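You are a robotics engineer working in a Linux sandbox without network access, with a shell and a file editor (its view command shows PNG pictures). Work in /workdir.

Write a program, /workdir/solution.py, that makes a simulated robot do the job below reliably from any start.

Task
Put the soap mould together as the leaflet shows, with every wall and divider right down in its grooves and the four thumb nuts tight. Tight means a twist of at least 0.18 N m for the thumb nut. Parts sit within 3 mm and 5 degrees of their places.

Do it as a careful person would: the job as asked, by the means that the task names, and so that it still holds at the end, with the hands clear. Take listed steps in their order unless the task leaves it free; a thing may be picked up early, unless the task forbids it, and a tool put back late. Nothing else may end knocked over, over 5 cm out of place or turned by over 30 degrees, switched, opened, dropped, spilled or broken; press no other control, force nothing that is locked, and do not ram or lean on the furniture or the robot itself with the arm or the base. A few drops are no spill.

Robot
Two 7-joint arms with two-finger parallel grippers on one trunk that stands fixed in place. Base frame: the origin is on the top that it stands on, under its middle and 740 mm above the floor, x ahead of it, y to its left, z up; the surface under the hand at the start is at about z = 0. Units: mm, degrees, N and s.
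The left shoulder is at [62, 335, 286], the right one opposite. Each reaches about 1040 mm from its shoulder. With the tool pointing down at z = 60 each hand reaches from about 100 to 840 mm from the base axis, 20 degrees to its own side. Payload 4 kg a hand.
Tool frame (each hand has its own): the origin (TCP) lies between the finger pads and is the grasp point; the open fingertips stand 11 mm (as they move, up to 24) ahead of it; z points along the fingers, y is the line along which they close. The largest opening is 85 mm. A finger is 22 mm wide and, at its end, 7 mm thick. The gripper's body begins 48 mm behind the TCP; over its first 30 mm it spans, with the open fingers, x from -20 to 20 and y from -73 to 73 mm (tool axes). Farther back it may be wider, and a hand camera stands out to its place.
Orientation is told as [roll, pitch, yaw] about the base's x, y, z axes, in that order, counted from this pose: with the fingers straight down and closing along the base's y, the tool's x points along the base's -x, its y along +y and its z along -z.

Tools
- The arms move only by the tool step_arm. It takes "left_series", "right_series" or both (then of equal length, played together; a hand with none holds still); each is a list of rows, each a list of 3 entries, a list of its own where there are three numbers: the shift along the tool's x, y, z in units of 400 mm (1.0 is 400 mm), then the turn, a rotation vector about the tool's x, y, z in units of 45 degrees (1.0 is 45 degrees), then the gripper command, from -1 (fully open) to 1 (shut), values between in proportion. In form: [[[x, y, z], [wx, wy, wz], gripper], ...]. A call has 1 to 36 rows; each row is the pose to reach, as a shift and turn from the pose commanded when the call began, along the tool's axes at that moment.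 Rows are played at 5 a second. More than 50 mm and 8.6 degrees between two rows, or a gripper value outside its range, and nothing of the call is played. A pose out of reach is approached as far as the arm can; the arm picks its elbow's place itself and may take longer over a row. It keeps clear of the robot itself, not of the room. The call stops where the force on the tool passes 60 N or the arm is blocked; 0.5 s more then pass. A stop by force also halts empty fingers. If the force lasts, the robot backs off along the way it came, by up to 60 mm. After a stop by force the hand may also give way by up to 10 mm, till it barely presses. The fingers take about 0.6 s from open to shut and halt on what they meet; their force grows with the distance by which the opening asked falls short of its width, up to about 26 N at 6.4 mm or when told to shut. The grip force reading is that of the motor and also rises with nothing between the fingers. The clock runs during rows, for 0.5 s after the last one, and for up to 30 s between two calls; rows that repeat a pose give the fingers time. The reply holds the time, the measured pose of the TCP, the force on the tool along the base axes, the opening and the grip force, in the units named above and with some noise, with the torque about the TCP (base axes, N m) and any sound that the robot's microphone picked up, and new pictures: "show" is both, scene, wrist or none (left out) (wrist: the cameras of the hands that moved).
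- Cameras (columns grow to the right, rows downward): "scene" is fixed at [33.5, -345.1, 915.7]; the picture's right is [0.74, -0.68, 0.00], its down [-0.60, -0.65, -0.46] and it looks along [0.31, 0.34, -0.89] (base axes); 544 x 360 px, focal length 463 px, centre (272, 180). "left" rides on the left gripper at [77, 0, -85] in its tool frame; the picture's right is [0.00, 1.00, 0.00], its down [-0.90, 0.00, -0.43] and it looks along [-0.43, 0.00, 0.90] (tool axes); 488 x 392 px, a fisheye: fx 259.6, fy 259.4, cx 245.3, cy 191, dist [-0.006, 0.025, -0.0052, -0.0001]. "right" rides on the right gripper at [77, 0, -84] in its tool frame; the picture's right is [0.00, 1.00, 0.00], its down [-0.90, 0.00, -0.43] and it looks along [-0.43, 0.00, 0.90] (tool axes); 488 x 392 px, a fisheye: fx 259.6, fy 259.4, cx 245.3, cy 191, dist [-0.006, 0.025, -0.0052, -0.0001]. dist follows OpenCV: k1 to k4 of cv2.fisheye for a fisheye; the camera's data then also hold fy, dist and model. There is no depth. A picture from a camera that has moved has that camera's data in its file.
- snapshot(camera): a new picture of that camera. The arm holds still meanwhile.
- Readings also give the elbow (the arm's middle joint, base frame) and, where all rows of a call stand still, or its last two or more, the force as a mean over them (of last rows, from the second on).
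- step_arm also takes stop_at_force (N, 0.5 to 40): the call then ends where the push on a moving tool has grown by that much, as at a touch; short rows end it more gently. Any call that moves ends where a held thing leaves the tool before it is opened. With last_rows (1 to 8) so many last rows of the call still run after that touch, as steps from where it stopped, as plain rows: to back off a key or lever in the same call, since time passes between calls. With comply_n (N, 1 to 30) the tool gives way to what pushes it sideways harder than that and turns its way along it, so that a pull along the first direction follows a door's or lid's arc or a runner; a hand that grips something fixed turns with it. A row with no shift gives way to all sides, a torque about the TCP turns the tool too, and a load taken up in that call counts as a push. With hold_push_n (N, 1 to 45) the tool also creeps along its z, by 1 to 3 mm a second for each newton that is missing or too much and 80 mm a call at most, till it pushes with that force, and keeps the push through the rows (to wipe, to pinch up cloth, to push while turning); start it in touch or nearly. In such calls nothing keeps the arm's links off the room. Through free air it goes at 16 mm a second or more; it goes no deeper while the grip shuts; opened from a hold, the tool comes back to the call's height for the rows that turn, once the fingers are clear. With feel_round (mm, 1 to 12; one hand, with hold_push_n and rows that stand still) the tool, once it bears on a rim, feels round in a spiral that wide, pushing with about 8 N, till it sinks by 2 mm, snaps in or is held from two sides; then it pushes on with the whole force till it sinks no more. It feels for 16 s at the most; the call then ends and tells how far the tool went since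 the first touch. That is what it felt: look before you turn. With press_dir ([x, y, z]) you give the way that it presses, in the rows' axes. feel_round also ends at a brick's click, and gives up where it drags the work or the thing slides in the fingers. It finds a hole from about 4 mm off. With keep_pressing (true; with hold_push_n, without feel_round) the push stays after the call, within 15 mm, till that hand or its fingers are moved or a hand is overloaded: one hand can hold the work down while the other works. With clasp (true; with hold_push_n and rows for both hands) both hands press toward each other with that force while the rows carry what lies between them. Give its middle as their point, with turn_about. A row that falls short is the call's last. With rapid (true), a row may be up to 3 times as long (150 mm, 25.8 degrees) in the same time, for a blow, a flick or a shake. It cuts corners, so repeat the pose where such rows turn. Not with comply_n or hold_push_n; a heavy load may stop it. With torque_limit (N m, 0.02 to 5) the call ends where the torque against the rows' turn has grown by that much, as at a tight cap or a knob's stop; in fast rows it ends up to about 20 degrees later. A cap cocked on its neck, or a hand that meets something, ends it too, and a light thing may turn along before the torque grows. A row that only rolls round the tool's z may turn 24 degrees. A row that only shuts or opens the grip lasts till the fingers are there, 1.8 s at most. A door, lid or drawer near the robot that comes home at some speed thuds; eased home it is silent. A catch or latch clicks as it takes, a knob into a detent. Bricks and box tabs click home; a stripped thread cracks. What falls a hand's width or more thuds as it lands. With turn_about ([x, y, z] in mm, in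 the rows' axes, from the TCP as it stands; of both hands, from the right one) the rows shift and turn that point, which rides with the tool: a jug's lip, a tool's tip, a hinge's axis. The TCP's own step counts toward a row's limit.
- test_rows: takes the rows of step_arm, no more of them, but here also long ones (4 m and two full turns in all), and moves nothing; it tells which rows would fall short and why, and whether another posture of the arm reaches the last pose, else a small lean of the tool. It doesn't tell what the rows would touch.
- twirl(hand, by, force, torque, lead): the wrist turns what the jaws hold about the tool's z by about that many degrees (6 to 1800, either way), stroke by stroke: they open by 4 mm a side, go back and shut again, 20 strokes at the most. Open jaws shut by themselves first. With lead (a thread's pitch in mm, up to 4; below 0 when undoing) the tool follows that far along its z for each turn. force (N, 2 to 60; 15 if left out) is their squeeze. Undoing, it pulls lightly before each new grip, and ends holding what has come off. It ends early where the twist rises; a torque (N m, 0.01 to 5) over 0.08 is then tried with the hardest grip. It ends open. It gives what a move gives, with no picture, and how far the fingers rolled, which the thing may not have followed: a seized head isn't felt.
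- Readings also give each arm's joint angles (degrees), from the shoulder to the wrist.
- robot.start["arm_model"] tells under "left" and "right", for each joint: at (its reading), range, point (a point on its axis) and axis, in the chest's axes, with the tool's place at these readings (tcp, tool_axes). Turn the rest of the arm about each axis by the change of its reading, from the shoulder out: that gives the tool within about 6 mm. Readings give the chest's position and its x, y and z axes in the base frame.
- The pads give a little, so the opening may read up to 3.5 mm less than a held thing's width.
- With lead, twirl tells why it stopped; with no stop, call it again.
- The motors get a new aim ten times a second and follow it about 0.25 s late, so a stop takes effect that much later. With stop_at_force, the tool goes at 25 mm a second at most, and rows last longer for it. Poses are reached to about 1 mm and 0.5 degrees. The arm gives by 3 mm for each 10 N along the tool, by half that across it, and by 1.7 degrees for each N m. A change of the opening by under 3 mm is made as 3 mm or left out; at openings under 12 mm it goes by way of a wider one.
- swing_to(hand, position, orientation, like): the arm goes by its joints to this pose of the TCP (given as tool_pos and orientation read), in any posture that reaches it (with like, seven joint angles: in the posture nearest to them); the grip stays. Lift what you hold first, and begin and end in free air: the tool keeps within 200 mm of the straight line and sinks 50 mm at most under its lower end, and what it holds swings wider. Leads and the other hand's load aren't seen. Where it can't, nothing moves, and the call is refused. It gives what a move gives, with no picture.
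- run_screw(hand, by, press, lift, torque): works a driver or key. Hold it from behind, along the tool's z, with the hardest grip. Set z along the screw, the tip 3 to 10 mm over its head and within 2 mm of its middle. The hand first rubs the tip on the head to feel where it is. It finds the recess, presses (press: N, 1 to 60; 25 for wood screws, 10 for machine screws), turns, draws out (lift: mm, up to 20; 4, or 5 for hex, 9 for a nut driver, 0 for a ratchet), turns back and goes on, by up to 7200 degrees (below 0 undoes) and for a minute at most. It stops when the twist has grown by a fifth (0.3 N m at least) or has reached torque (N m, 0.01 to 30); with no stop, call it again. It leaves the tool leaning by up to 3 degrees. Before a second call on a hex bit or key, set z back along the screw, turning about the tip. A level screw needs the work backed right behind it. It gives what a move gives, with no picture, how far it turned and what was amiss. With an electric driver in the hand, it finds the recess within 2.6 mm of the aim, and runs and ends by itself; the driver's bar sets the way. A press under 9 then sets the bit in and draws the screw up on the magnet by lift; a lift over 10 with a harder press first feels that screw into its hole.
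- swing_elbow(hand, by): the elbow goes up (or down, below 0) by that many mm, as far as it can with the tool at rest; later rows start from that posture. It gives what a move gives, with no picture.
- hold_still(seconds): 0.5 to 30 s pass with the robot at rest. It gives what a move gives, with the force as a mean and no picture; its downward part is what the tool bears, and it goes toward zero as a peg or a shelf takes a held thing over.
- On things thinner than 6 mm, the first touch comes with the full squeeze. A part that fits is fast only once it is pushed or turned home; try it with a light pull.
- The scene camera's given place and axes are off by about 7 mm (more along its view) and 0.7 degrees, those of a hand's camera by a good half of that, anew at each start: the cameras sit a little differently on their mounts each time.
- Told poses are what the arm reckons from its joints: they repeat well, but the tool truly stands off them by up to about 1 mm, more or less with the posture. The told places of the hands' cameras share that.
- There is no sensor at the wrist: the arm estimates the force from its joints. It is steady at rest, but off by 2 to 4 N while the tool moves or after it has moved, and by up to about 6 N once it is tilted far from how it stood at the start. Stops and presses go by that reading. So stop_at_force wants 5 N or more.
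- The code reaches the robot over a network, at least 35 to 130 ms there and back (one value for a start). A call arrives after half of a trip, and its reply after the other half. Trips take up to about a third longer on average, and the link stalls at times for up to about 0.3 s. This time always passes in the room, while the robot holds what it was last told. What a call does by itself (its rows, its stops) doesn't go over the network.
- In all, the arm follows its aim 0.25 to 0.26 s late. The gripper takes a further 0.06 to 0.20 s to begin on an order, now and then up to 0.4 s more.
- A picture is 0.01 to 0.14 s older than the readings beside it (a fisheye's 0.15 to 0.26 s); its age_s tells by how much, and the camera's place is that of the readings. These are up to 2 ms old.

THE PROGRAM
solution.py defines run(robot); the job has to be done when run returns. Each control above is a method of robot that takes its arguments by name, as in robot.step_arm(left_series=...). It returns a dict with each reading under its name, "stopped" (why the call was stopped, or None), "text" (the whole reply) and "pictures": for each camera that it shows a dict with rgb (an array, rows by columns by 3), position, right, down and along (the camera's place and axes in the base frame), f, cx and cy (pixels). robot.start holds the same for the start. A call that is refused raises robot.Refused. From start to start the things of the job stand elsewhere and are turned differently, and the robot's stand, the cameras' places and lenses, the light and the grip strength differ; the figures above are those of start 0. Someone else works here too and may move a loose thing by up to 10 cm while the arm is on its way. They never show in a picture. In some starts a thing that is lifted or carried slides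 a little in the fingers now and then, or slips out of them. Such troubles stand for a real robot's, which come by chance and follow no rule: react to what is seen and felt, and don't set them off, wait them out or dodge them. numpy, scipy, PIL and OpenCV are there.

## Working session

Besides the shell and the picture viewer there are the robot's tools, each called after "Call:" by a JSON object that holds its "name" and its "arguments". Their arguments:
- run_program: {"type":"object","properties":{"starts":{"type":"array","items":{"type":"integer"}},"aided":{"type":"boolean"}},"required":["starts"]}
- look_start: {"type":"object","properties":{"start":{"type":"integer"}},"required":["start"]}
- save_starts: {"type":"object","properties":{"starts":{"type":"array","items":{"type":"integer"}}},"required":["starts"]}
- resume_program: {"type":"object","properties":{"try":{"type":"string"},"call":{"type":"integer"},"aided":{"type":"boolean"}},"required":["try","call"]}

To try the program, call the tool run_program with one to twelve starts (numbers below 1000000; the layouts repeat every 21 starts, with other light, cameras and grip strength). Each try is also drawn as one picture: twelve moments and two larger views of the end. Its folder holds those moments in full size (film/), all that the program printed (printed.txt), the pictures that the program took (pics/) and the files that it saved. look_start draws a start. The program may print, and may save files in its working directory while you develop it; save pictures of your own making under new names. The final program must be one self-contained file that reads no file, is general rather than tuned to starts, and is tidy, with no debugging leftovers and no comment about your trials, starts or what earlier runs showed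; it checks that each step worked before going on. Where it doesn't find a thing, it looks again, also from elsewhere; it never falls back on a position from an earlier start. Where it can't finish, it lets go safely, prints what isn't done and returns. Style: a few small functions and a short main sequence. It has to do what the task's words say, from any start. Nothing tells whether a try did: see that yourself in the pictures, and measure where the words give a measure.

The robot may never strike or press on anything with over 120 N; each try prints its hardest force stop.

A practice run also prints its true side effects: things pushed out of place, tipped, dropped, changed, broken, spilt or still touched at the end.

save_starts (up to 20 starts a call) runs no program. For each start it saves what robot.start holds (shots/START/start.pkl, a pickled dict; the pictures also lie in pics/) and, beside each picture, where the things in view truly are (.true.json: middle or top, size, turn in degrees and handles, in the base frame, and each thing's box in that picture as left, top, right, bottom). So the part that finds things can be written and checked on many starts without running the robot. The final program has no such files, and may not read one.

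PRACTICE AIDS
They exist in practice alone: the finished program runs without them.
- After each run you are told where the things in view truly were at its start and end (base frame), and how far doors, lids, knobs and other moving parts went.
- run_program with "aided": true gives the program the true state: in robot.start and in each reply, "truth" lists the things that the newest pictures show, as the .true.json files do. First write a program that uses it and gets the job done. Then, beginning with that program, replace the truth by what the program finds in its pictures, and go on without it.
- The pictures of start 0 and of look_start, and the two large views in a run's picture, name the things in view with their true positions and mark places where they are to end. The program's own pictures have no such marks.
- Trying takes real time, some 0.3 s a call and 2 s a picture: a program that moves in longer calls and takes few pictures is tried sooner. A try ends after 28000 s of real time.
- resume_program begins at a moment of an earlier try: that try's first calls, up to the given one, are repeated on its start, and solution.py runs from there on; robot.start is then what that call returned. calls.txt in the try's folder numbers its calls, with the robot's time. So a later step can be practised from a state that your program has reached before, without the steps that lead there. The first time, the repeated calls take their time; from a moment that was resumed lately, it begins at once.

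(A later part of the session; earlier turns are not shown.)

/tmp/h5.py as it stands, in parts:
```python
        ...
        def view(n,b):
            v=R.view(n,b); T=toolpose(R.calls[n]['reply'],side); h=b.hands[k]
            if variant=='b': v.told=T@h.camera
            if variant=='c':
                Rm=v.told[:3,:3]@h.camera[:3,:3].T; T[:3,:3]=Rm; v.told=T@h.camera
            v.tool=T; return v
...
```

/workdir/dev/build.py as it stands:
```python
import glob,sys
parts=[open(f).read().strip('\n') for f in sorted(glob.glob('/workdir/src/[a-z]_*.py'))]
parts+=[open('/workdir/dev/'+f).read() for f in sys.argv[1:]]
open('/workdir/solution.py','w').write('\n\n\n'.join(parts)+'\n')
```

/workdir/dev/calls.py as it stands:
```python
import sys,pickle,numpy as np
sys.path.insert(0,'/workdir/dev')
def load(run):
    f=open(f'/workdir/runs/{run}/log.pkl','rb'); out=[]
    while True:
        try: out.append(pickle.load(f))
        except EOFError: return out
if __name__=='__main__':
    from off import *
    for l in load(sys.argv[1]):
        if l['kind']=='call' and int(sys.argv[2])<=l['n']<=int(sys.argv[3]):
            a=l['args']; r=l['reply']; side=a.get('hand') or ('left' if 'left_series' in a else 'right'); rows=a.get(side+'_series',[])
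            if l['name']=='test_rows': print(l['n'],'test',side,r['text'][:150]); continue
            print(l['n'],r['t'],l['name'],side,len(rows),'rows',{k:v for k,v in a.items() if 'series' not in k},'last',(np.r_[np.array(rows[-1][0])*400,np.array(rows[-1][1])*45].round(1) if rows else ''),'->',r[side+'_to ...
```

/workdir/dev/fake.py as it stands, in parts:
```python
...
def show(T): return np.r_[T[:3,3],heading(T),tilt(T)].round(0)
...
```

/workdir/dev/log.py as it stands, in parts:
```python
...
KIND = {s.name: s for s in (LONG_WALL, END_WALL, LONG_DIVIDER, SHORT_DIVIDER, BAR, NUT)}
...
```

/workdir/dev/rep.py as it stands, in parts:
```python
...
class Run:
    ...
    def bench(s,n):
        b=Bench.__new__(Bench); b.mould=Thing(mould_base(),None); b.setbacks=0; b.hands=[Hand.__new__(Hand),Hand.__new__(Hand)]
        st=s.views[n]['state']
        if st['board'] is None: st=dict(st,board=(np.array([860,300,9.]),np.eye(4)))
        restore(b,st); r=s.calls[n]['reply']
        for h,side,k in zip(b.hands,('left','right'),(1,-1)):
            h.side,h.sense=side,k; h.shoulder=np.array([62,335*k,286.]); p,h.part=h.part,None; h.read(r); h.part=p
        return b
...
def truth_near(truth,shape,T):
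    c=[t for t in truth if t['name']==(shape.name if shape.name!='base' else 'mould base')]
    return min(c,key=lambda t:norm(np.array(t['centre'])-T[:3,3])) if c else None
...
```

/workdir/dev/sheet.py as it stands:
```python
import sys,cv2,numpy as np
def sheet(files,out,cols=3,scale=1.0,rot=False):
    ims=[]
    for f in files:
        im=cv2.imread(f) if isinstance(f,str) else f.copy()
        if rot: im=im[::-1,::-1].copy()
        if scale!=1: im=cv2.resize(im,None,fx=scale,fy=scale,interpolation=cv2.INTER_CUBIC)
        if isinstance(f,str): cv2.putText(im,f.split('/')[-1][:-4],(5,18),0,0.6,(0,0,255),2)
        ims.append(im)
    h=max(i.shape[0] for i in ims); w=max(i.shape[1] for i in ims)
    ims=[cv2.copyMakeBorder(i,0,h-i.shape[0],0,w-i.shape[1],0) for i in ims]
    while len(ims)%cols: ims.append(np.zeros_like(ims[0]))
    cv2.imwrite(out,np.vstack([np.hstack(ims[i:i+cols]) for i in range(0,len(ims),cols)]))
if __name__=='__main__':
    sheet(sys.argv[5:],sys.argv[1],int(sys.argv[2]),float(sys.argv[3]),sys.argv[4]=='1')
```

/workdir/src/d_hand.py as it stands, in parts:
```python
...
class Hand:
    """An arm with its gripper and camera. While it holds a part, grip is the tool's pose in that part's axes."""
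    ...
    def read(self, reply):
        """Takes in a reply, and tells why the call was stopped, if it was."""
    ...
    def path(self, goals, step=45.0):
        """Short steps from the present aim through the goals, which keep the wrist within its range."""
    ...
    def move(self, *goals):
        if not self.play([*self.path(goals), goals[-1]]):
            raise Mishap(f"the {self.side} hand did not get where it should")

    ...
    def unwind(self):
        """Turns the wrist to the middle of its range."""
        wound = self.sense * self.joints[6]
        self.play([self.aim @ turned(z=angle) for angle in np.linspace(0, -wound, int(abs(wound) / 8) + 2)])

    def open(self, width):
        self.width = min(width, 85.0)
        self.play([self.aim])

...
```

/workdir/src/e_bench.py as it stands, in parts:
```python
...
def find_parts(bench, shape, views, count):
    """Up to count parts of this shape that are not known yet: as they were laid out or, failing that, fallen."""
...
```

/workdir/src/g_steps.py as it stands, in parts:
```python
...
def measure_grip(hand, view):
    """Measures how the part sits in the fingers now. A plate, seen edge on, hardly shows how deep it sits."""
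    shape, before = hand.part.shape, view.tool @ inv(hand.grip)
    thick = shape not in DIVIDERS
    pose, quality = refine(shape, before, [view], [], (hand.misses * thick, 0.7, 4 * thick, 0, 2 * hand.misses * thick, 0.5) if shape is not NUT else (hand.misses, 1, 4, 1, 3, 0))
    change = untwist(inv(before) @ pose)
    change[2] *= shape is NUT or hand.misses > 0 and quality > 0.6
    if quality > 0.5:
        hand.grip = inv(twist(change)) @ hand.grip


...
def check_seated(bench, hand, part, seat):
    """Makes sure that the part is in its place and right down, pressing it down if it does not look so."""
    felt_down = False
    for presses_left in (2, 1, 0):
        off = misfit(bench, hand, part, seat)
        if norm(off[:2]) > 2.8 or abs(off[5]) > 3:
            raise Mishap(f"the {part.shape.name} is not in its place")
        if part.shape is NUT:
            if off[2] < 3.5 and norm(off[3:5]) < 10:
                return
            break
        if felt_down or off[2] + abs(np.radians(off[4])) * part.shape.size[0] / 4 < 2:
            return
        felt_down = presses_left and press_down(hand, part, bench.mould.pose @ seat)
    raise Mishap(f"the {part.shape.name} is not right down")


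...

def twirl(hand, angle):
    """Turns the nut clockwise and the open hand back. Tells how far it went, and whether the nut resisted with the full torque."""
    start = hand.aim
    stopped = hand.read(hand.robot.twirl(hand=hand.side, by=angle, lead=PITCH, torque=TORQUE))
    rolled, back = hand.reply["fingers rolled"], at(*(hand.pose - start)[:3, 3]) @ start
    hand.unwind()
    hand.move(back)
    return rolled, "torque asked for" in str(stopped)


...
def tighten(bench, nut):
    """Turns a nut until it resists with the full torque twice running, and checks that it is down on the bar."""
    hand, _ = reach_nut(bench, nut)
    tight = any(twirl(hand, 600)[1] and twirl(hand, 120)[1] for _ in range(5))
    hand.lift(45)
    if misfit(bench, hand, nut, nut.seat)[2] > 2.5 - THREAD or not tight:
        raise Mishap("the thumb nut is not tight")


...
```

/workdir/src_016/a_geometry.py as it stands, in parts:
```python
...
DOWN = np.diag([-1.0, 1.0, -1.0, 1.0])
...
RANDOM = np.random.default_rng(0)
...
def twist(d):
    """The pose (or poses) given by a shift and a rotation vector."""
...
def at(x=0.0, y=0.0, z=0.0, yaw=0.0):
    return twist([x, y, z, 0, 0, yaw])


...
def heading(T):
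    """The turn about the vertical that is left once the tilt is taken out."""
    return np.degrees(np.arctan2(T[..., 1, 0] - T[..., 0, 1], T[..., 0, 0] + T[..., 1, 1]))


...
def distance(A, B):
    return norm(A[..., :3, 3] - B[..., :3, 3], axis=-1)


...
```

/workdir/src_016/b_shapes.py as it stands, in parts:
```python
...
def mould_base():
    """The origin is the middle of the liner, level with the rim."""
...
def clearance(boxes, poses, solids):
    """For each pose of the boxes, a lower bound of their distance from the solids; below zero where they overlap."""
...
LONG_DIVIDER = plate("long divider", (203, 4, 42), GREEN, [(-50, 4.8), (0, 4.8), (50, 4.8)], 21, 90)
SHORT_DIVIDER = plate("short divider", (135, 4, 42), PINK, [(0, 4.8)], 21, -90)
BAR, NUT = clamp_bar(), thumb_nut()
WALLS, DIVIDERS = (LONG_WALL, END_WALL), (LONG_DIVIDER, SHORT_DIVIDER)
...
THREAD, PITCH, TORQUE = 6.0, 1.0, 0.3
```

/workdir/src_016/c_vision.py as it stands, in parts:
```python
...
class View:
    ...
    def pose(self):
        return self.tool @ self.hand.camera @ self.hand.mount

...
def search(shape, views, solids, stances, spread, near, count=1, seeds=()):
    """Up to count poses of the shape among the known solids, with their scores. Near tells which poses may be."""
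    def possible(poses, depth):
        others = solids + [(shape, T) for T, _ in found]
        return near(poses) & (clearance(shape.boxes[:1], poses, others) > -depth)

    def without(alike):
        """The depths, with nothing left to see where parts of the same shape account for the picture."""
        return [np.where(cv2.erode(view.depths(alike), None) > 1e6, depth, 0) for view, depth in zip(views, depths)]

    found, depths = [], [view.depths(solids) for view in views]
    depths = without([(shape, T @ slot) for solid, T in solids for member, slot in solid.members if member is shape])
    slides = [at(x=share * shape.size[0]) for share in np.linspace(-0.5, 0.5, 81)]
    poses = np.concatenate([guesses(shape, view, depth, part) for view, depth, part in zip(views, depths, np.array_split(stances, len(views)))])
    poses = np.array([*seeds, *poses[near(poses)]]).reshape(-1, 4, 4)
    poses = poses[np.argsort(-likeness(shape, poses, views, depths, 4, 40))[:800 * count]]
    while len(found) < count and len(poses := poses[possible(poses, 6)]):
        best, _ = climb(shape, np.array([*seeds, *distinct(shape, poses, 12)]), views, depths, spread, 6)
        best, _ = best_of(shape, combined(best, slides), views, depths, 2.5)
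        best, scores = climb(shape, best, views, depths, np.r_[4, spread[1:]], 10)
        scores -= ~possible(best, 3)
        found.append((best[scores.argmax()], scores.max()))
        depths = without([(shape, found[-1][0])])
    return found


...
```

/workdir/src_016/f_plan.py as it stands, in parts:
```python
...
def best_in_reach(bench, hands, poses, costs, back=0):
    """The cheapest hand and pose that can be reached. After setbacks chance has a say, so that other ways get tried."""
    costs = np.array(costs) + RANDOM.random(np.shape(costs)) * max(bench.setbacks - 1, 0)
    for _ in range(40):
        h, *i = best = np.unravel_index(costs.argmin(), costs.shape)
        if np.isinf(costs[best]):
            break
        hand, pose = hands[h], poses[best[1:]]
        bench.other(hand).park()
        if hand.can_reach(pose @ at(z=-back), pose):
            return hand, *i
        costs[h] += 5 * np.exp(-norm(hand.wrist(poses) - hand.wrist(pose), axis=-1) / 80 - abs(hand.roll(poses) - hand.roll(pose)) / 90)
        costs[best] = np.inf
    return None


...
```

```bash
cd /workdir && cat > /tmp/lat.py <<'EOF'
import sys,glob,re
sys.path.insert(0,'/workdir/dev')
from rep import *
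np.set_printoptions(precision=1,suppress=True)
res={}
for d in sorted(glob.glob('/workdir/runs/01[67]_start*')):
    name=d.split('/')[-1]; R=Run(name); diag=open(d+'/diag.txt').read().split('\n')
    for i,l in enumerate(diag):
        if m:=re.search(r'install (\w+ \w+) \d',l): kind=m[1]
        if ' put ' in l and 'MISHAP' not in l and kind!='thumb nut':
            n=int(l.split()[0]); side=l.split('put ')[1].split()[0]; seat=np.array(re.search(r'\[([^\]]*)\]',l)[1].split(),float); seat=at(*seat[:4])
            vs=[k for k in R.views if k>n]; st=R.views[vs[2]]['state']; grip=st['hands'][side=='right']['grip']; M=st['mould']
            s=KIND[kind]; tr=R.views[vs[1]]['truth']; h=R.bench(vs[1]).hands[side=='right']; P=h.pose@inv(grip)
            t=truth_near(tr,s,P); tm=truth_near(tr,mould_base(),M)
            if t is None or tm is None or distance(at(*t['centre']),P)>10: continue
            e=(np.array(t['centre'])-P[:3,3]-np.array(tm['centre'])+M[:3,3])[:2]
            ey=e@P[:2,1]; gy=grip[1,3]; toolsign=np.sign(grip[1,1])
            res.setdefault(kind,[]).append((ey,gy,ey-gy,toolsign,P[0,1] if abs(P[0,1])>.5 else P[1,1],side=='left',(heading(grip@DOWN)+90)%180-90))
for k,v in res.items():
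    v=np.array(v); print(k,len(v),'with corr: mean %.2f sd %.2f | gy mean %.2f sd %.2f | without: mean %.2f sd %.2f'%tuple(x for c in range(3) for x in (v[:,c].mean(),v[:,c].std())), 'corr(gy,e0) %.2f'%np.corrcoef(v[:,1],v[:,2])[0,1],'gyaw %.2f %.2f'%(v[:,6].mean(),v[:,6].std()))
    for c,nm in((3,'tool y'),(4,'base dir')):
        for sg in(1,-1):
            w=v[np.sign(v[:,c])==sg]
            if len(w): print('     ',nm,sg,len(w),'e %.2f gy %.2f e0 %.2f'%tuple(w[:,:3].mean(0)))
EOF
python3 /tmp/lat.py
```

```text
long wall 22 with corr: mean 0.30 sd 0.45 | gy mean 0.37 sd 0.34 | without: mean -0.06 sd 0.45 corr(gy,e0) -0.37 gyaw 0.08 0.18
      tool y 1 1 e 0.23 gy -0.62 e0 0.84
      tool y -1 21 e 0.31 gy 0.41 e0 -0.11
      base dir 1 12 e 0.50 gy 0.47 e0 0.03
      base dir -1 10 e 0.07 gy 0.24 e0 -0.17
end wall 21 with corr: mean 0.24 sd 0.53 | gy mean 0.10 sd 0.51 | without: mean 0.14 sd 0.34 corr(gy,e0) -0.27 gyaw 0.07 0.13
      tool y 1 10 e -0.17 gy -0.39 e0 0.22
      tool y -1 11 e 0.61 gy 0.55 e0 0.06
      base dir 1 11 e 0.61 gy 0.55 e0 0.06
      base dir -1 10 e -0.17 gy -0.39 e0 0.22
long divider 12 with corr: mean -0.35 sd 0.51 | gy mean -0.55 sd 0.24 | without: mean 0.20 sd 0.49 corr(gy,e0) -0.20 gyaw 0.04 0.20
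      tool y 1 12 e -0.35 gy -0.55 e0 0.20
      base dir -1 12 e -0.35 gy -0.55 e0 0.20
short divider 32 with corr: mean -0.27 sd 0.55 | gy mean -0.31 sd 0.33 | without: mean 0.04 sd 0.43 corr(gy,e0) 0.00 gyaw -0.02 0.26
      tool y 1 32 e -0.27 gy -0.31 e0 0.04
      base dir -1 32 e -0.27 gy -0.31 e0 0.04
clamp bar 20 with corr: mean -0.35 sd 0.59 | gy mean -0.21 sd 0.11 | without: mean -0.13 sd 0.60 corr(gy,e0) -0.13 gyaw 0.03 0.13
      tool y 1 20 e -0.35 gy -0.21 e0 -0.13
      base dir -1 20 e -0.35 gy -0.21 e0 -0.13
```

```bash
cd /workdir && for r in 015 016 017; do python3 dev/puts.py $r | tr '|' '\n' | grep PF; done; cat dev/mini.py | head -30; ls runs | tail -30 | tr '\n' ' '; sed -n 695,703p runs/017_start18/calls.txt | cut -c1-150
```

```text
18 LWl t2 w-2 z4 t38 t34 t38 t34 PF z5 t38 t34 t38 t34 PF z4 ! 
2 LWl t3 t1 w1 z4 t37 t33 t37 PF z4 t37 t33 t37 t33 PF z4 ! 
import numpy as np, cv2, pickle, os, time
from scipy.spatial.transform import Rotation as Rot
R0=np.diag([-1.,1.,-1.])
def rot(roll=0,pitch=0,yaw=0):
    return Rot.from_euler('xyz',[roll,pitch,yaw],degrees=True).as_matrix()@R0
class Arm:
    def __init__(s,robot,side):
        s.robot=robot; s.side=side; s.grip=-1.; s.read(robot.start); s.cp=s.p.copy(); s.cR=s.R.copy()
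    def read(s,r):
        s.r=r; s.p=np.array(r[s.side+'_tool_pos'],float); s.R=rot(*r[s.side+'_orientation'])
        s.f=np.array(r[s.side+'_ft_force']); s.w=r[s.side+'_width']; s.j=r[s.side+'_joint angles']
    def go(s,p=None,R=None,grip=None,step=45,turn=8,hold=0,**kw):
        p=s.cp if p is None else np.array(p,float); R=s.cR if R is None else R
        if grip is not None: s.grip=grip
        while True:
            d=s.cR.T@(p-s.cp); w=Rot.from_matrix(s.cR.T@R).as_rotvec(degrees=True)
            n=max(1,int(np.ceil(max(np.linalg.norm(d)/step,np.linalg.norm(w)/turn))))
            m=min(n,36-hold)
            ks=[(i+1)/n for i in range(m)]+[m/n]*hold
            rows=[[list(d*k/400),list(w*k/45),s.grip] for k in ks]
            r=s.robot.step_arm(**{s.side+'_series':rows},**kw)
            s.cp=s.cp+s.cR@d*ks[-1]; s.cR=s.cR@Rot.from_rotvec(w*ks[-1],degrees=True).as_matrix()
            s.read(r)
            if r['stopped']:
                print('STOP',r['stopped']); s.cp=s.p.copy(); s.cR=s.R.copy(); return r
            if m==n: return r
    def err(s):
        return np.round(s.p-s.cp,2), np.round(Rot.from_matrix(s.R@s.cR.T).as_rotvec(degrees=True),2)
    def snap(s):
        r=s.robot.snapshot(camera=s.side); s.sr=r; return r['pictures'][s.side]
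013_start1 013_start13 013_start18 013_start20 013_start3 013_start34 013_start4 013_start5 013_start7 014_start16 015_start0 015_start1 015_start13 015_start18 015_start20 015_start3 015_start34 015_start4 015_start5 015_start7 016_start0 016_start1 016_start3 016_start7 017_start18 017_start2 017_start20 017_start34 017_start4 017_start6 695 1799.9 s step_arm
696 1800.8 s step_arm
697 1805.5 s step_arm
698 1848.4 s twirl
699 1850.0 s step_arm
700 1851.2 s step_arm
701 1860.8 s twirl
702 1864.0 s step_arm
703 1865.7 s step_arm
```

```bash
cd /workdir && python3 - <<'EOF'
p='src/g_steps.py'; s=open(p).read()
def rep(a,b):
    global s
    assert s.count(a)==1,a
    s=s.replace(a,b)
rep('''    """Measures how the part sits in the fingers now. A plate, seen edge on, hardly shows how deep it sits."""''',
    '''    """Measures how the part sits in the fingers, which centre it. A plate, seen edge on, hardly shows how deep it sits."""''')
rep('''    change[2] *= shape is NUT or hand.misses > 0 and quality > 0.6
''','''    change[1:3] *= 0, shape is NUT or hand.misses > 0 and quality > 0.6
''')
rep('for presses_left in (2, 1, 0):','for may_press in (True, False):')
rep('felt_down = presses_left and press_down','felt_down = may_press and press_down')
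rep('if norm(off[:2]) > 2.8 or abs(off[5]) > 3:','if np.hypot(off[0] / 1.5, off[1]) > 2.8 or abs(off[5]) > 3:')
open(p,'w').write(s)

p='src/c_vision.py'; s=open(p).read()
old=s[s.index('    def possible(poses, depth):'):s.index('    slides = [')]
new='''    def possible(poses, depth):
        """Which poses go no deeper than this into anything, and are not a second sight of a part that is known."""
        new = [(shape, T) for T, _ in found]
        return near(poses) & (clearance(shape.boxes[:1], poses, solids + new) > -depth) & (clearance(np.zeros((1, 2, 3)), poses, alike + new) > 4)

    def without(parts):
        """The depths, with nothing left to see where these parts account for the picture."""
        return [np.where(cv2.erode(view.depths(parts), None) > 1e6, depth, 0) for view, depth in zip(views, depths)]

    alike = [(shape, T @ slot) for solid, T in solids for member, slot in solid.members if member is shape]
    found, depths = [], [view.depths(solids) for view in views]
    depths = without(alike)
'''
s=s.replace(old,new)
open(p,'w').write(s)

p='src/f_plan.py'; s=open(p).read()
rep('''    costs = np.array(costs) + RANDOM.random(np.shape(costs)) * max(bench.setbacks - 1, 0)
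''','''    whims = np.random.default_rng(bench.setbacks).normal(size=(len(hands), 4, 4)) * [2, 2, 2, 0.05]
    costs = costs + np.sin(np.tensordot(whims, poses, ([1, 2], [-2, -1]))) * max(bench.setbacks - 1, 0) / 2
''')
open(p,'w').write(s)
EOF
cat > dev/probe_twirl.py <<'EOF'
def run(robot):
    h = Hand.__new__(Hand); h.robot, h.side, h.sense, h.part, h.width = robot, 'right', -1, None, 39.0
    h.shoulder = np.array([62, -335, 286.]); h.read(robot.start)
    out = []
    for force in (26, 15, 40, 26, 26, 15, 40, 40, 26):
        start = h.aim
        s = h.read(robot.twirl(hand='right', by=240, lead=1.0, torque=0.3, force=force))
        out.append('f%d %d %s' % (force, h.reply['fingers rolled'], str(s)[-30:]))
        back = at(*(h.pose - start)[:3, 3]) @ start
        h.unwind(); h.move(back)
    print('\n'.join(out))
EOF
python3 dev/build.py probe_twirl.py
```

```text
(no output)
```

Call:
{"name": "resume_program", "arguments": {"try": "017_start18", "call": 700, "aided": true}}

```text
start 18: the program ran to its end; ended at 2076 s after 27 calls; force stops 0; side effects: none; picture: runs/018_start18/film.png
truly, at the start (base frame, mm): mould base middle [310.0, 140.0, 53.0], turned -90.0 degrees; long wall middle [280.0, 370.0, 34.0], turned 0.0 degrees; end wall middle [202.0, -150.0, 34.0], turned 180.0 degrees; clamp bar middle [260.0, -258.0, 25.0], turned -90.0 degrees; long wall middle [280.0, 316.0, 34.0], turned 0.0 degrees; end wall middle [358.0, -150.0, 34.0], turned 0.0 degrees; clamp bar middle [260.0, -312.0, 25.0], turned -90.0 degrees; long divider middle [280.0, 425.0, 30.0], turned 0.0 degrees; short divider middle [206.0, -205.0, 30.0], turned 0.0 degrees; short divider middle [354.0, -205.0, 30.0], turned 0.0 degrees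; short divider middle [250.0, 480.0, 30.0], turned 0.0 degrees; thumb nut middle [121.0, 232.0, 12.0], turned 50.0 degrees; thumb nut middle [155.0, 180.0, 17.0], turned -90.0 degrees; thumb nut middle [121.0, 120.0, 10.0], turned 23.0 degrees; thumb nut middle [155.0, 50.0, 17.0], turned -90.0 degrees; mould leaflet middle [545.0, 95.0, 133.0], turned -90.0 degrees
truly, at the end (base frame, mm): mould base middle [309.0, 141.0, 53.0], turned -90.0 degrees; long wall middle [238.0, 142.0, 46.0], turned -90.0 degrees; end wall middle [310.0, 245.0, 46.0], turned 180.0 degrees; clamp bar middle [311.0, 246.0, 77.0], turned -91.0 degrees; long wall middle [381.0, 141.0, 46.0], turned 90.0 degrees; end wall middle [309.0, 37.0, 46.0], turned 0.0 degrees; clamp bar middle [309.0, 38.0, 77.0], turned -90.0 degrees; long divider middle [309.0, 141.0, 48.0], turned -90.0 degrees; short divider middle [309.0, 91.0, 48.0], turned 180.0 degrees; short divider middle [310.0, 141.0, 48.0], turned 0.0 degrees; short divider middle [310.0, 191.0, 48.0], turned -1.0 degrees; thumb nut middle [216.0, 246.0, 91.0], turned 9.0 degrees; thumb nut middle [403.0, 36.0, 91.0], turned 172.0 degrees; thumb nut middle [215.0, 38.0, 92.0], turned 82.0 degrees; thumb nut middle [404.0, 244.0, 91.0], turned 180.0 degrees; mould leaflet middle [545.0, 95.0, 133.0], turned -90.0 degrees
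f26 220 t rose to the torque asked for
f15 48 t rose to the torque asked for
f40 48 t rose to the torque asked for
f26 240 None
f26 221 t rose to the torque asked for
f15 0 t rose to the torque asked for
f40 191 t rose to the torque asked for
f40 1 t rose to the torque asked for
f26 240 None
```

```bash
cd /workdir && python3 - <<'EOF'
p='src/g_steps.py'; s=open(p).read()
def rep(a,b):
    global s
    assert s.count(a)==1,a
    s=s.replace(a,b)
rep('''def twirl(hand, angle):
    """Turns the nut clockwise and the open hand back. Tells how far it went, and whether the nut resisted with the full torque."""''',
'''def twirl(hand, angle, torque=TORQUE):
    """Turns the nut clockwise and the open hand back. Tells how far it went, and whether the nut resisted with that torque."""''')
rep('lead=PITCH, torque=TORQUE))','lead=PITCH, torque=torque))')
rep('''    """Turns a nut until it resists with the full torque twice running, and checks that it is down on the bar."""''',
'''    """Turns a nut until it has twice resisted with the torque asked, and checks that it is down on the bar."""''')
rep('''    tight = any(twirl(hand, 600)[1] and twirl(hand, 120)[1] for _ in range(5))
''','''    torque = max(TORQUE - 0.03 * bench.setbacks, 0.21)  # weak fingers slip before they reach the full torque
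    resisted = (twirl(hand, 600, torque)[1] for _ in range(6))
    tight = any(resisted) and any(resisted)
''')
open(p,'w').write(s)
EOF
timeout 500 python3 dev/fake.py 18 2>&1 | tail -3
cat > /tmp/dup.py <<'EOF'
import sys
sys.path.insert(0,'/workdir/dev')
from rep import *
R=Run('017_start18'); b=R.bench(48); b.parts=[p for p in b.parts if p.shape in WALLS+(LONG_DIVIDER,)]; b.stands=[]
ns=[n for n in R.views if n<=24]; views=[]
for n in ns:
    v=R.view(n); h=b.hands[v.hand.side=='right']; v.hand.mount=h.mount; v.hand.board_tint=h.board_tint; views.append(v)
for k in range(3):
    t=time.time(); print([show(p.pose) for p in find_parts(b,SHORT_DIVIDER,views,3)],time.time()-t)
print([show(p.pose) for p in find_parts(b,NUT,views,4)])
b.setbacks=5
class H:
    def __init__(s): pass
poses=twist(RANDOM.normal(size=(2,7,6))*20); whims=np.random.default_rng(5).normal(size=(2,4,4)); print(np.tensordot(whims, poses, ([1, 2], [-2, -1])).shape)
EOF
python3 /tmp/dup.py
```

```text
    let go left [404. 244.  91. 165.   0.] roll -5 tilt 0
The mould is together and its nuts are tight.
t 963.1999999999972 {'choose_pick': 6.5, 'choose_pick#': 28, 'choose_seat': 0.1, 'choose_seat#': 14, 'tighten': 0.1, 'tighten#': 4}Traceback (most recent call last):
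  File "/tmp/dup.py", line 4, in <module>
    R=Run('017_start18'); b=R.bench(48); b.parts=[p for p in b.parts if p.shape in WALLS+(LONG_DIVIDER,)]; b.stands=[]
                            ~~~~~~~^^^^
  File "/workdir/dev/rep.py", line 13, in bench
    st=s.views[n]['state']
       ~~~~~~~^^^
KeyError: 48
```

```bash
cd /workdir && sed -i 's/b=R.bench(48)/b=R.bench(min(n for n in R.views if n>42))/' /tmp/dup.py && python3 /tmp/dup.py
```

```text
[array([249.2, 480.9,  30. ,   0.1,   0. ]), array([ 354.5, -205.1,   30. ,   -0.3,    0. ]), array([ 206.3, -204.5,   30. ,  179.6,    0. ])] 9.091015338897705
[array([249.1, 480.8,  30. ,   0.3,   0. ]), array([ 354.5, -205. ,   30. ,   -0.3,    0. ]), array([ 206.4, -204.5,   30. ,  179.5,    0. ])] 6.402040004730225
[array([249.2, 480.9,  30. ,   0.1,   0. ]), array([ 354.5, -205.1,   30. ,   -0.3,    0. ]), array([ 206.4, -204.4,   30. ,  179.6,    0. ])] 6.134951829910278
[array([122.2, 120.6,  11.4, -83.9,  15.8]), array([ 122.7,  231.8,   13.3, -144.6,   39.6]), array([156.5, 180.6,  18.5,  64.2,   2. ]), array([156. ,  50.2,  18. , -51.3,   3.3])]
(2, 2, 7)
```

```bash
cd /workdir && python3 dev/build.py log.py && rm -rf runs/013_start* && df -h /workdir | tail -1
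```

```text
/dev/vda        252G  4.9G   77G   6% /
```

Call:
{"name": "run_program", "arguments": {"starts": [110,113,114,115,116,117,118,119], "aided": true}}

```text
start 110: the program ran to its end; ended at 2113 s after 814 calls; force stops 0; side effects: none; picture: runs/019_start110/film.png
truly, at the start (base frame, mm): mould base middle [410.0, 140.0, 53.0], turned -90.0 degrees; long wall middle [380.0, 370.0, 34.0], turned 0.0 degrees; end wall middle [302.0, -150.0, 34.0], turned 180.0 degrees; clamp bar middle [360.0, -258.0, 25.0], turned -90.0 degrees; long wall middle [380.0, 316.0, 34.0], turned 0.0 degrees; end wall middle [458.0, -150.0, 34.0], turned 0.0 degrees; clamp bar middle [360.0, -312.0, 25.0], turned -90.0 degrees; long divider middle [380.0, 425.0, 30.0], turned 0.0 degrees; short divider middle [306.0, -205.0, 30.0], turned 0.0 degrees; short divider middle [454.0, -205.0, 30.0], turned 0.0 degrees; short divider middle [350.0, 480.0, 30.0], turned 0.0 degrees; thumb nut middle [255.0, 245.0, 17.0], turned -90.0 degrees; thumb nut middle [255.0, 180.0, 17.0], turned -90.0 degrees; thumb nut middle [221.0, 96.0, 11.0], turned 149.0 degrees; thumb nut middle [234.0, 39.0, 17.0], turned -136.0 degrees; mould leaflet middle [645.0, 95.0, 133.0], turned -90.0 degrees
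truly, at the end (base frame, mm): mould base middle [410.0, 141.0, 53.0], turned -90.0 degrees; long wall middle [481.0, 141.0, 46.0], turned 90.0 degrees; end wall middle [409.0, 244.0, 46.0], turned -180.0 degrees; clamp bar middle [410.0, 37.0, 77.0], turned -90.0 degrees; long wall middle [339.0, 140.0, 46.0], turned -90.0 degrees; end wall middle [411.0, 36.0, 46.0], turned 0.0 degrees; clamp bar middle [410.0, 244.0, 77.0], turned -90.0 degrees; long divider middle [410.0, 140.0, 48.0], turned -90.0 degrees; short divider middle [410.0, 90.0, 48.0], turned 0.0 degrees; short divider middle [409.0, 190.0, 48.0], turned 0.0 degrees; short divider middle [409.0, 140.0, 48.0], turned 0.0 degrees; thumb nut middle [503.0, 245.0, 91.0], turned -143.0 degrees; thumb nut middle [504.0, 37.0, 91.0], turned -31.0 degrees; thumb nut middle [316.0, 36.0, 91.0], turned -50.0 degrees; blue t-shirt middle [161.0, 672.0, 37.0], its own corners (two of the hem, then the upper outer ends) [[143.0, 630.0, 8.0], [148.0, 696.0, 7.0], [143.0, 763.0, 7.0], [204.0, 617.0, 7.0]], the middle of its top edge [171.0, 711.0, 42.0], 20% lying open; ironing tray middle [150.0, 680.0, 25.0], turned -90.0 degrees
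Setback: the pictures of the base do not agree
Setback: a long wall does not stay upright
Setback: a long wall does not stay upright
Setback: the thumb nut does not show clearly
Setback: the thumb nut is not right down
The mould is together and its nuts are tight.

start 113: the program ran to its end; ended at 1788 s after 604 calls; force stops 0; side effects: none; picture: runs/019_start113/film.png
truly, at the start (base frame, mm): mould base middle [360.0, 140.0, 53.0], turned -90.0 degrees; long wall middle [330.0, 370.0, 34.0], turned 0.0 degrees; end wall middle [252.0, -150.0, 34.0], turned 180.0 degrees; clamp bar middle [310.0, -258.0, 25.0], turned -90.0 degrees; long wall middle [330.0, 316.0, 34.0], turned 0.0 degrees; end wall middle [408.0, -150.0, 34.0], turned 0.0 degrees; clamp bar middle [310.0, -312.0, 25.0], turned -90.0 degrees; long divider middle [330.0, 425.0, 30.0], turned 0.0 degrees; short divider middle [256.0, -205.0, 30.0], turned 0.0 degrees; short divider middle [404.0, -205.0, 30.0], turned 0.0 degrees; short divider middle [300.0, 480.0, 30.0], turned 0.0 degrees; thumb nut middle [207.0, 260.0, 17.0], turned -84.0 degrees; thumb nut middle [205.0, 180.0, 17.0], turned -90.0 degrees; thumb nut middle [205.0, 115.0, 17.0], turned -90.0 degrees; thumb nut middle [209.0, 68.0, 17.0], turned 129.0 degrees; mould leaflet middle [594.0, 104.0, 133.0], turned -90.0 degrees
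truly, at the end (base frame, mm): mould base middle [359.0, 141.0, 53.0], turned -90.0 degrees; long wall middle [430.0, 141.0, 46.0], turned 90.0 degrees; end wall middle [359.0, 245.0, 46.0], turned -180.0 degrees; clamp bar middle [359.0, 38.0, 77.0], turned -90.0 degrees; long wall middle [288.0, 141.0, 46.0], turned -90.0 degrees; end wall middle [358.0, 37.0, 46.0], turned 0.0 degrees; clamp bar middle [360.0, 245.0, 77.0], turned -90.0 degrees; long divider middle [358.0, 141.0, 48.0], turned -90.0 degrees; short divider middle [358.0, 141.0, 48.0], turned 0.0 degrees; short divider middle [359.0, 91.0, 48.0], turned 0.0 degrees; short divider middle [359.0, 191.0, 48.0], turned 0.0 degrees; thumb nut middle [266.0, 245.0, 91.0], turned -90.0 degrees; thumb nut middle [454.0, 245.0, 91.0], turned 113.0 degrees; thumb nut middle [265.0, 37.0, 91.0], turned 157.0 degrees; thumb nut middle [453.0, 37.0, 91.0], turned 75.0 degrees; blue t-shirt middle [111.0, 672.0, 37.0], its own corners (two of the hem, then the upper outer ends) [[93.0, 630.0, 8.0], [98.0, 696.0, 7.0], [93.0, 763.0, 7.0], [154.0, 617.0, 7.0]], the middle of its top edge [121.0, 711.0, 42.0], 20% lying open
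Setback: the thumb nut is not right down
The mould is together and its nuts are tight.

start 114: the program ran to its end; ended at 4978 s after 857 calls; force stops 0; side effects: none; picture: runs/019_start114/film.png
truly, at the start (base frame, mm): mould base middle [408.0, 134.0, 53.0], turned -91.0 degrees; long wall middle [381.0, 365.0, 34.0], turned -1.0 degrees; end wall middle [297.0, -154.0, 34.0], turned 179.0 degrees; clamp bar middle [353.0, -263.0, 25.0], turned -91.0 degrees; long wall middle [381.0, 311.0, 34.0], turned -1.0 degrees; end wall middle [453.0, -156.0, 34.0], turned -1.0 degrees; clamp bar middle [352.0, -317.0, 25.0], turned -91.0 degrees; long divider middle [382.0, 420.0, 30.0], turned -1.0 degrees; short divider middle [300.0, -209.0, 30.0], turned -1.0 degrees; short divider middle [448.0, -211.0, 30.0], turned -1.0 degrees; short divider middle [353.0, 475.0, 30.0], turned -1.0 degrees; thumb nut middle [222.0, 254.0, 12.0], turned 145.0 degrees; thumb nut middle [234.0, 161.0, 17.0], turned 52.0 degrees; thumb nut middle [213.0, 91.0, 13.0], turned -85.0 degrees; thumb nut middle [252.0, 46.0, 17.0], turned -91.0 degrees; mould leaflet middle [645.0, 95.0, 133.0], turned -90.0 degrees
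truly, at the end (base frame, mm): mould base middle [406.0, 134.0, 53.0], turned -90.0 degrees; long wall middle [478.0, 134.0, 46.0], turned 90.0 degrees; end wall middle [406.0, 238.0, 46.0], turned -180.0 degrees; clamp bar middle [407.0, 29.0, 77.0], turned -90.0 degrees; long wall middle [335.0, 134.0, 46.0], turned -90.0 degrees; end wall middle [406.0, 30.0, 46.0], turned 0.0 degrees; clamp bar middle [407.0, 238.0, 77.0], turned -91.0 degrees; long divider middle [406.0, 134.0, 48.0], turned -90.0 degrees; short divider middle [406.0, 134.0, 48.0], turned 0.0 degrees; short divider middle [406.0, 84.0, 48.0], turned 0.0 degrees; short divider middle [406.0, 184.0, 48.0], turned 0.0 degrees; thumb nut middle [500.0, 30.0, 92.0], turned 97.0 degrees; thumb nut middle [313.0, 238.0, 92.0], turned 59.0 degrees; thumb nut middle [500.0, 238.0, 91.0], turned -6.0 degrees; thumb nut middle [312.0, 30.0, 92.0], turned -96.0 degrees; blue t-shirt middle [161.0, 672.0, 37.0], its own corners (two of the hem, then the upper outer ends) [[143.0, 630.0, 8.0], [148.0, 696.0, 7.0], [143.0, 763.0, 7.0], [204.0, 617.0, 7.0]], the middle of its top edge [171.0, 711.0, 42.0], 20% lying open
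Setback: the thumb nut is not tight
Setback: the thumb nut is not tight
Setback: the thumb nut is not tight
Setback: the thumb nut is not tight
Setback: the thumb nut is not tight
Setback: the thumb nut is not tight
Setback: the thumb nut is not tight
Setback: the thumb nut is not tight
Setback: the thumb nut is not tight
Setback: the thumb nut is not tight
Setback: the thumb nut is not tight
Setback: the thumb nut is not tight
Not done. Still to fit: nothing - nuts still to tighten: 4

start 115: the program ran to its end; ended at 1651 s after 572 calls; force stops 0; side effects: none; picture: runs/019_start115/film.png
truly, at the start (base frame, mm): mould base middle [360.0, 140.0, 53.0], turned -90.0 degrees; long wall middle [330.0, 370.0, 34.0], turned 0.0 degrees; end wall middle [252.0, -150.0, 34.0], turned 180.0 degrees; clamp bar middle [310.0, -258.0, 25.0], turned -90.0 degrees; long wall middle [330.0, 316.0, 34.0], turned 0.0 degrees; end wall middle [408.0, -150.0, 34.0], turned 0.0 degrees; clamp bar middle [310.0, -312.0, 25.0], turned -90.0 degrees; long divider middle [330.0, 425.0, 30.0], turned 0.0 degrees; short divider middle [256.0, -205.0, 30.0], turned 0.0 degrees; short divider middle [404.0, -205.0, 30.0], turned 0.0 degrees; short divider middle [300.0, 480.0, 30.0], turned 0.0 degrees; thumb nut middle [205.0, 245.0, 17.0], turned -90.0 degrees; thumb nut middle [205.0, 180.0, 17.0], turned -90.0 degrees; thumb nut middle [170.0, 124.0, 10.0], turned 123.0 degrees; thumb nut middle [205.0, 50.0, 17.0], turned -90.0 degrees; mould board middle [330.0, 95.0, 11.0], turned -90.0 degrees
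truly, at the end (base frame, mm): mould base middle [359.0, 139.0, 53.0], turned -91.0 degrees; long wall middle [288.0, 139.0, 46.0], turned -91.0 degrees; end wall middle [360.0, 243.0, 46.0], turned 180.0 degrees; clamp bar middle [361.0, 244.0, 77.0], turned -91.0 degrees; long wall middle [431.0, 138.0, 46.0], turned 89.0 degrees; end wall middle [359.0, 34.0, 46.0], turned -1.0 degrees; clamp bar middle [359.0, 36.0, 77.0], turned -91.0 degrees; long divider middle [360.0, 138.0, 48.0], turned -90.0 degrees; short divider middle [359.0, 88.0, 48.0], turned 0.0 degrees; short divider middle [360.0, 138.0, 48.0], turned -1.0 degrees; short divider middle [360.0, 188.0, 48.0], turned -1.0 degrees; thumb nut middle [453.0, 34.0, 91.0], turned 102.0 degrees; thumb nut middle [454.0, 242.0, 91.0], turned 120.0 degrees; thumb nut middle [265.0, 36.0, 91.0], turned 88.0 degrees; thumb nut middle [266.0, 244.0, 91.0], turned -90.0 degrees; blue t-shirt middle [111.0, 672.0, 37.0], its own corners (two of the hem, then the upper outer ends) [[93.0, 630.0, 8.0], [98.0, 696.0, 7.0], [93.0, 763.0, 7.0], [154.0, 617.0, 7.0]], the middle of its top edge [121.0, 711.0, 42.0], 20% lying open
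Setback: the clamp bar slipped out of the fingers
The mould is together and its nuts are tight.

start 116: the program ran to its end; ended at 1861 s after 697 calls; force stops 0; side effects: none; picture: runs/019_start116/film.png
truly, at the start (base frame, mm): mould base middle [360.0, 140.0, 53.0], turned -90.0 degrees; long wall middle [330.0, 370.0, 34.0], turned 0.0 degrees; end wall middle [252.0, -150.0, 34.0], turned 180.0 degrees; clamp bar middle [310.0, -258.0, 25.0], turned -90.0 degrees; long wall middle [330.0, 316.0, 34.0], turned 0.0 degrees; end wall middle [408.0, -150.0, 34.0], turned 0.0 degrees; clamp bar middle [310.0, -312.0, 25.0], turned -90.0 degrees; long divider middle [330.0, 425.0, 30.0], turned 0.0 degrees; short divider middle [256.0, -205.0, 30.0], turned 0.0 degrees; short divider middle [404.0, -205.0, 30.0], turned 0.0 degrees; short divider middle [300.0, 480.0, 30.0], turned 0.0 degrees; thumb nut middle [205.0, 245.0, 17.0], turned -90.0 degrees; thumb nut middle [187.0, 186.0, 17.0], turned 5.0 degrees; thumb nut middle [193.0, 136.0, 17.0], turned 56.0 degrees; thumb nut middle [205.0, 50.0, 17.0], turned -90.0 degrees; mould leaflet middle [595.0, 95.0, 133.0], turned -90.0 degrees
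truly, at the end (base frame, mm): mould base middle [361.0, 141.0, 53.0], turned -90.0 degrees; long wall middle [290.0, 141.0, 46.0], turned -90.0 degrees; end wall middle [361.0, 245.0, 46.0], turned 180.0 degrees; clamp bar middle [360.0, 37.0, 77.0], turned -90.0 degrees; long wall middle [432.0, 140.0, 46.0], turned 90.0 degrees; end wall middle [360.0, 37.0, 46.0], turned 0.0 degrees; clamp bar middle [362.0, 245.0, 77.0], turned -90.0 degrees; long divider middle [360.0, 140.0, 48.0], turned -90.0 degrees; short divider middle [360.0, 90.0, 48.0], turned 0.0 degrees; short divider middle [361.0, 140.0, 48.0], turned 0.0 degrees; short divider middle [361.0, 191.0, 48.0], turned 0.0 degrees; thumb nut middle [268.0, 246.0, 91.0], turned -58.0 degrees; thumb nut middle [455.0, 36.0, 91.0], turned -84.0 degrees; thumb nut middle [456.0, 244.0, 91.0], turned -62.0 degrees; thumb nut middle [267.0, 38.0, 91.0], turned -82.0 degrees; blue t-shirt middle [111.0, 672.0, 37.0], its own corners (two of the hem, then the upper outer ends) [[93.0, 630.0, 8.0], [98.0, 696.0, 7.0], [93.0, 763.0, 7.0], [154.0, 617.0, 7.0]], the middle of its top edge [121.0, 711.0, 42.0], 20% lying open
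Setback: a long wall does not stay upright
Setback: a long wall does not stay upright
The mould is together and its nuts are tight.

start 117: the program ran to its end; ended at 1607 s after 547 calls; force stops 0; side effects: none; picture: runs/019_start117/film.png
truly, at the start (base frame, mm): mould base middle [410.0, 138.0, 53.0], turned -90.0 degrees; long wall middle [379.0, 368.0, 34.0], turned 0.0 degrees; end wall middle [303.0, -152.0, 34.0], turned -180.0 degrees; clamp bar middle [361.0, -260.0, 25.0], turned -90.0 degrees; long wall middle [379.0, 314.0, 34.0], turned 0.0 degrees; end wall middle [459.0, -152.0, 34.0], turned 0.0 degrees; clamp bar middle [361.0, -314.0, 25.0], turned -90.0 degrees; long divider middle [379.0, 423.0, 30.0], turned 0.0 degrees; short divider middle [307.0, -207.0, 30.0], turned 0.0 degrees; short divider middle [455.0, -207.0, 30.0], turned 0.0 degrees; short divider middle [349.0, 478.0, 30.0], turned 0.0 degrees; thumb nut middle [255.0, 243.0, 17.0], turned -90.0 degrees; thumb nut middle [255.0, 178.0, 17.0], turned -90.0 degrees; thumb nut middle [238.0, 136.0, 17.0], turned -96.0 degrees; thumb nut middle [249.0, 55.0, 17.0], turned -80.0 degrees; mould board middle [380.0, 93.0, 11.0], turned -90.0 degrees
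truly, at the end (base frame, mm): mould base middle [410.0, 138.0, 53.0], turned -90.0 degrees; long wall middle [481.0, 138.0, 46.0], turned 90.0 degrees; end wall middle [409.0, 242.0, 46.0], turned -180.0 degrees; clamp bar middle [409.0, 241.0, 77.0], turned -90.0 degrees; long wall middle [338.0, 138.0, 46.0], turned -90.0 degrees; end wall middle [410.0, 34.0, 46.0], turned 0.0 degrees; clamp bar middle [410.0, 35.0, 77.0], turned -90.0 degrees; long divider middle [410.0, 138.0, 48.0], turned -90.0 degrees; short divider middle [410.0, 139.0, 48.0], turned 0.0 degrees; short divider middle [410.0, 89.0, 48.0], turned 0.0 degrees; short divider middle [409.0, 188.0, 48.0], turned 0.0 degrees; thumb nut middle [315.0, 242.0, 91.0], turned 164.0 degrees; thumb nut middle [503.0, 243.0, 91.0], turned -64.0 degrees; thumb nut middle [316.0, 34.0, 91.0], turned 150.0 degrees; thumb nut middle [504.0, 35.0, 91.0], turned -112.0 degrees; blue t-shirt middle [161.0, 672.0, 37.0], its own corners (two of the hem, then the upper outer ends) [[143.0, 630.0, 8.0], [148.0, 696.0, 7.0], [143.0, 763.0, 7.0], [204.0, 617.0, 7.0]], the middle of its top edge [171.0, 711.0, 42.0], 20% lying open
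The mould is together and its nuts are tight.

start 118: the program ran to its end; ended at 1884 s after 664 calls; force stops 0; side effects: none; picture: runs/019_start118/film.png
truly, at the start (base frame, mm): mould base middle [410.0, 140.0, 53.0], turned -90.0 degrees; long wall middle [380.0, 370.0, 34.0], turned 0.0 degrees; end wall middle [302.0, -150.0, 34.0], turned 180.0 degrees; clamp bar middle [360.0, -258.0, 25.0], turned -90.0 degrees; long wall middle [380.0, 316.0, 34.0], turned 0.0 degrees; end wall middle [458.0, -150.0, 34.0], turned 0.0 degrees; clamp bar middle [360.0, -312.0, 25.0], turned -90.0 degrees; long divider middle [380.0, 425.0, 30.0], turned 0.0 degrees; short divider middle [306.0, -205.0, 30.0], turned 0.0 degrees; short divider middle [454.0, -205.0, 30.0], turned 0.0 degrees; short divider middle [350.0, 480.0, 30.0], turned 0.0 degrees; thumb nut middle [238.0, 230.0, 17.0], turned -107.0 degrees; thumb nut middle [255.0, 180.0, 17.0], turned -90.0 degrees; thumb nut middle [255.0, 115.0, 17.0], turned -90.0 degrees; thumb nut middle [255.0, 50.0, 17.0], turned -90.0 degrees; mould leaflet middle [645.0, 95.0, 133.0], turned -90.0 degrees
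truly, at the end (base frame, mm): mould base middle [407.0, 140.0, 53.0], turned -90.0 degrees; long wall middle [478.0, 141.0, 46.0], turned 91.0 degrees; end wall middle [406.0, 244.0, 46.0], turned -179.0 degrees; clamp bar middle [406.0, 244.0, 77.0], turned -89.0 degrees; long wall middle [336.0, 139.0, 46.0], turned -90.0 degrees; end wall middle [408.0, 36.0, 46.0], turned 1.0 degrees; clamp bar middle [409.0, 36.0, 77.0], turned -89.0 degrees; long divider middle [407.0, 140.0, 48.0], turned -90.0 degrees; short divider middle [407.0, 140.0, 48.0], turned 1.0 degrees; short divider middle [408.0, 90.0, 48.0], turned 1.0 degrees; short divider middle [407.0, 190.0, 48.0], turned 1.0 degrees; thumb nut middle [313.0, 243.0, 91.0], turned -71.0 degrees; thumb nut middle [502.0, 37.0, 91.0], turned -124.0 degrees; thumb nut middle [501.0, 244.0, 91.0], turned 180.0 degrees; thumb nut middle [314.0, 35.0, 91.0], turned 167.0 degrees; blue t-shirt middle [161.0, 672.0, 37.0], its own corners (two of the hem, then the upper outer ends) [[143.0, 630.0, 8.0], [148.0, 696.0, 7.0], [143.0, 763.0, 7.0], [204.0, 617.0, 7.0]], the middle of its top edge [171.0, 711.0, 42.0], 20% lying open
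Setback: the left hand did not get where it should
Setback: the long wall is not right down
Setback: the clamp bar slipped out of the fingers
Setback: the clamp bar is not where it was
Setback: the thumb nut is not where it was
The mould is together and its nuts are tight.

start 119: the program ran to its end; ended at 1608 s after 548 calls; force stops 0; side effects: none; picture: runs/019_start119/film.png
truly, at the start (base frame, mm): mould base middle [405.0, 144.0, 53.0], turned -91.0 degrees; long wall middle [380.0, 375.0, 34.0], turned -1.0 degrees; end wall middle [291.0, -143.0, 34.0], turned 179.0 degrees; clamp bar middle [347.0, -252.0, 25.0], turned -91.0 degrees; long wall middle [378.0, 321.0, 34.0], turned -1.0 degrees; end wall middle [447.0, -146.0, 34.0], turned -1.0 degrees; clamp bar middle [346.0, -306.0, 25.0], turned -91.0 degrees; long divider middle [381.0, 430.0, 30.0], turned -1.0 degrees; short divider middle [294.0, -198.0, 30.0], turned -1.0 degrees; short divider middle [442.0, -201.0, 30.0], turned -1.0 degrees; short divider middle [352.0, 486.0, 30.0], turned -1.0 degrees; thumb nut middle [259.0, 234.0, 17.0], turned 1.0 degrees; thumb nut middle [251.0, 188.0, 17.0], turned -91.0 degrees; thumb nut middle [235.0, 116.0, 17.0], turned -83.0 degrees; thumb nut middle [213.0, 60.0, 10.0], turned 131.0 degrees; mould board middle [374.0, 100.0, 11.0], turned -91.0 degrees
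truly, at the end (base frame, mm): mould base middle [405.0, 145.0, 53.0], turned -91.0 degrees; long wall middle [477.0, 143.0, 46.0], turned 89.0 degrees; end wall middle [408.0, 249.0, 46.0], turned 179.0 degrees; clamp bar middle [408.0, 249.0, 77.0], turned -92.0 degrees; long wall middle [334.0, 146.0, 46.0], turned -91.0 degrees; end wall middle [403.0, 41.0, 46.0], turned -1.0 degrees; clamp bar middle [404.0, 42.0, 77.0], turned -92.0 degrees; long divider middle [405.0, 144.0, 48.0], turned -91.0 degrees; short divider middle [404.0, 95.0, 48.0], turned -1.0 degrees; short divider middle [405.0, 145.0, 48.0], turned -1.0 degrees; short divider middle [406.0, 195.0, 48.0], turned -1.0 degrees; thumb nut middle [313.0, 251.0, 91.0], turned -20.0 degrees; thumb nut middle [497.0, 39.0, 91.0], turned 108.0 degrees; thumb nut middle [501.0, 247.0, 91.0], turned -101.0 degrees; thumb nut middle [309.0, 43.0, 91.0], turned 83.0 degrees; ironing tray middle [150.0, 680.0, 25.0], turned -90.0 degrees
The mould is together and its nuts are tight.
```

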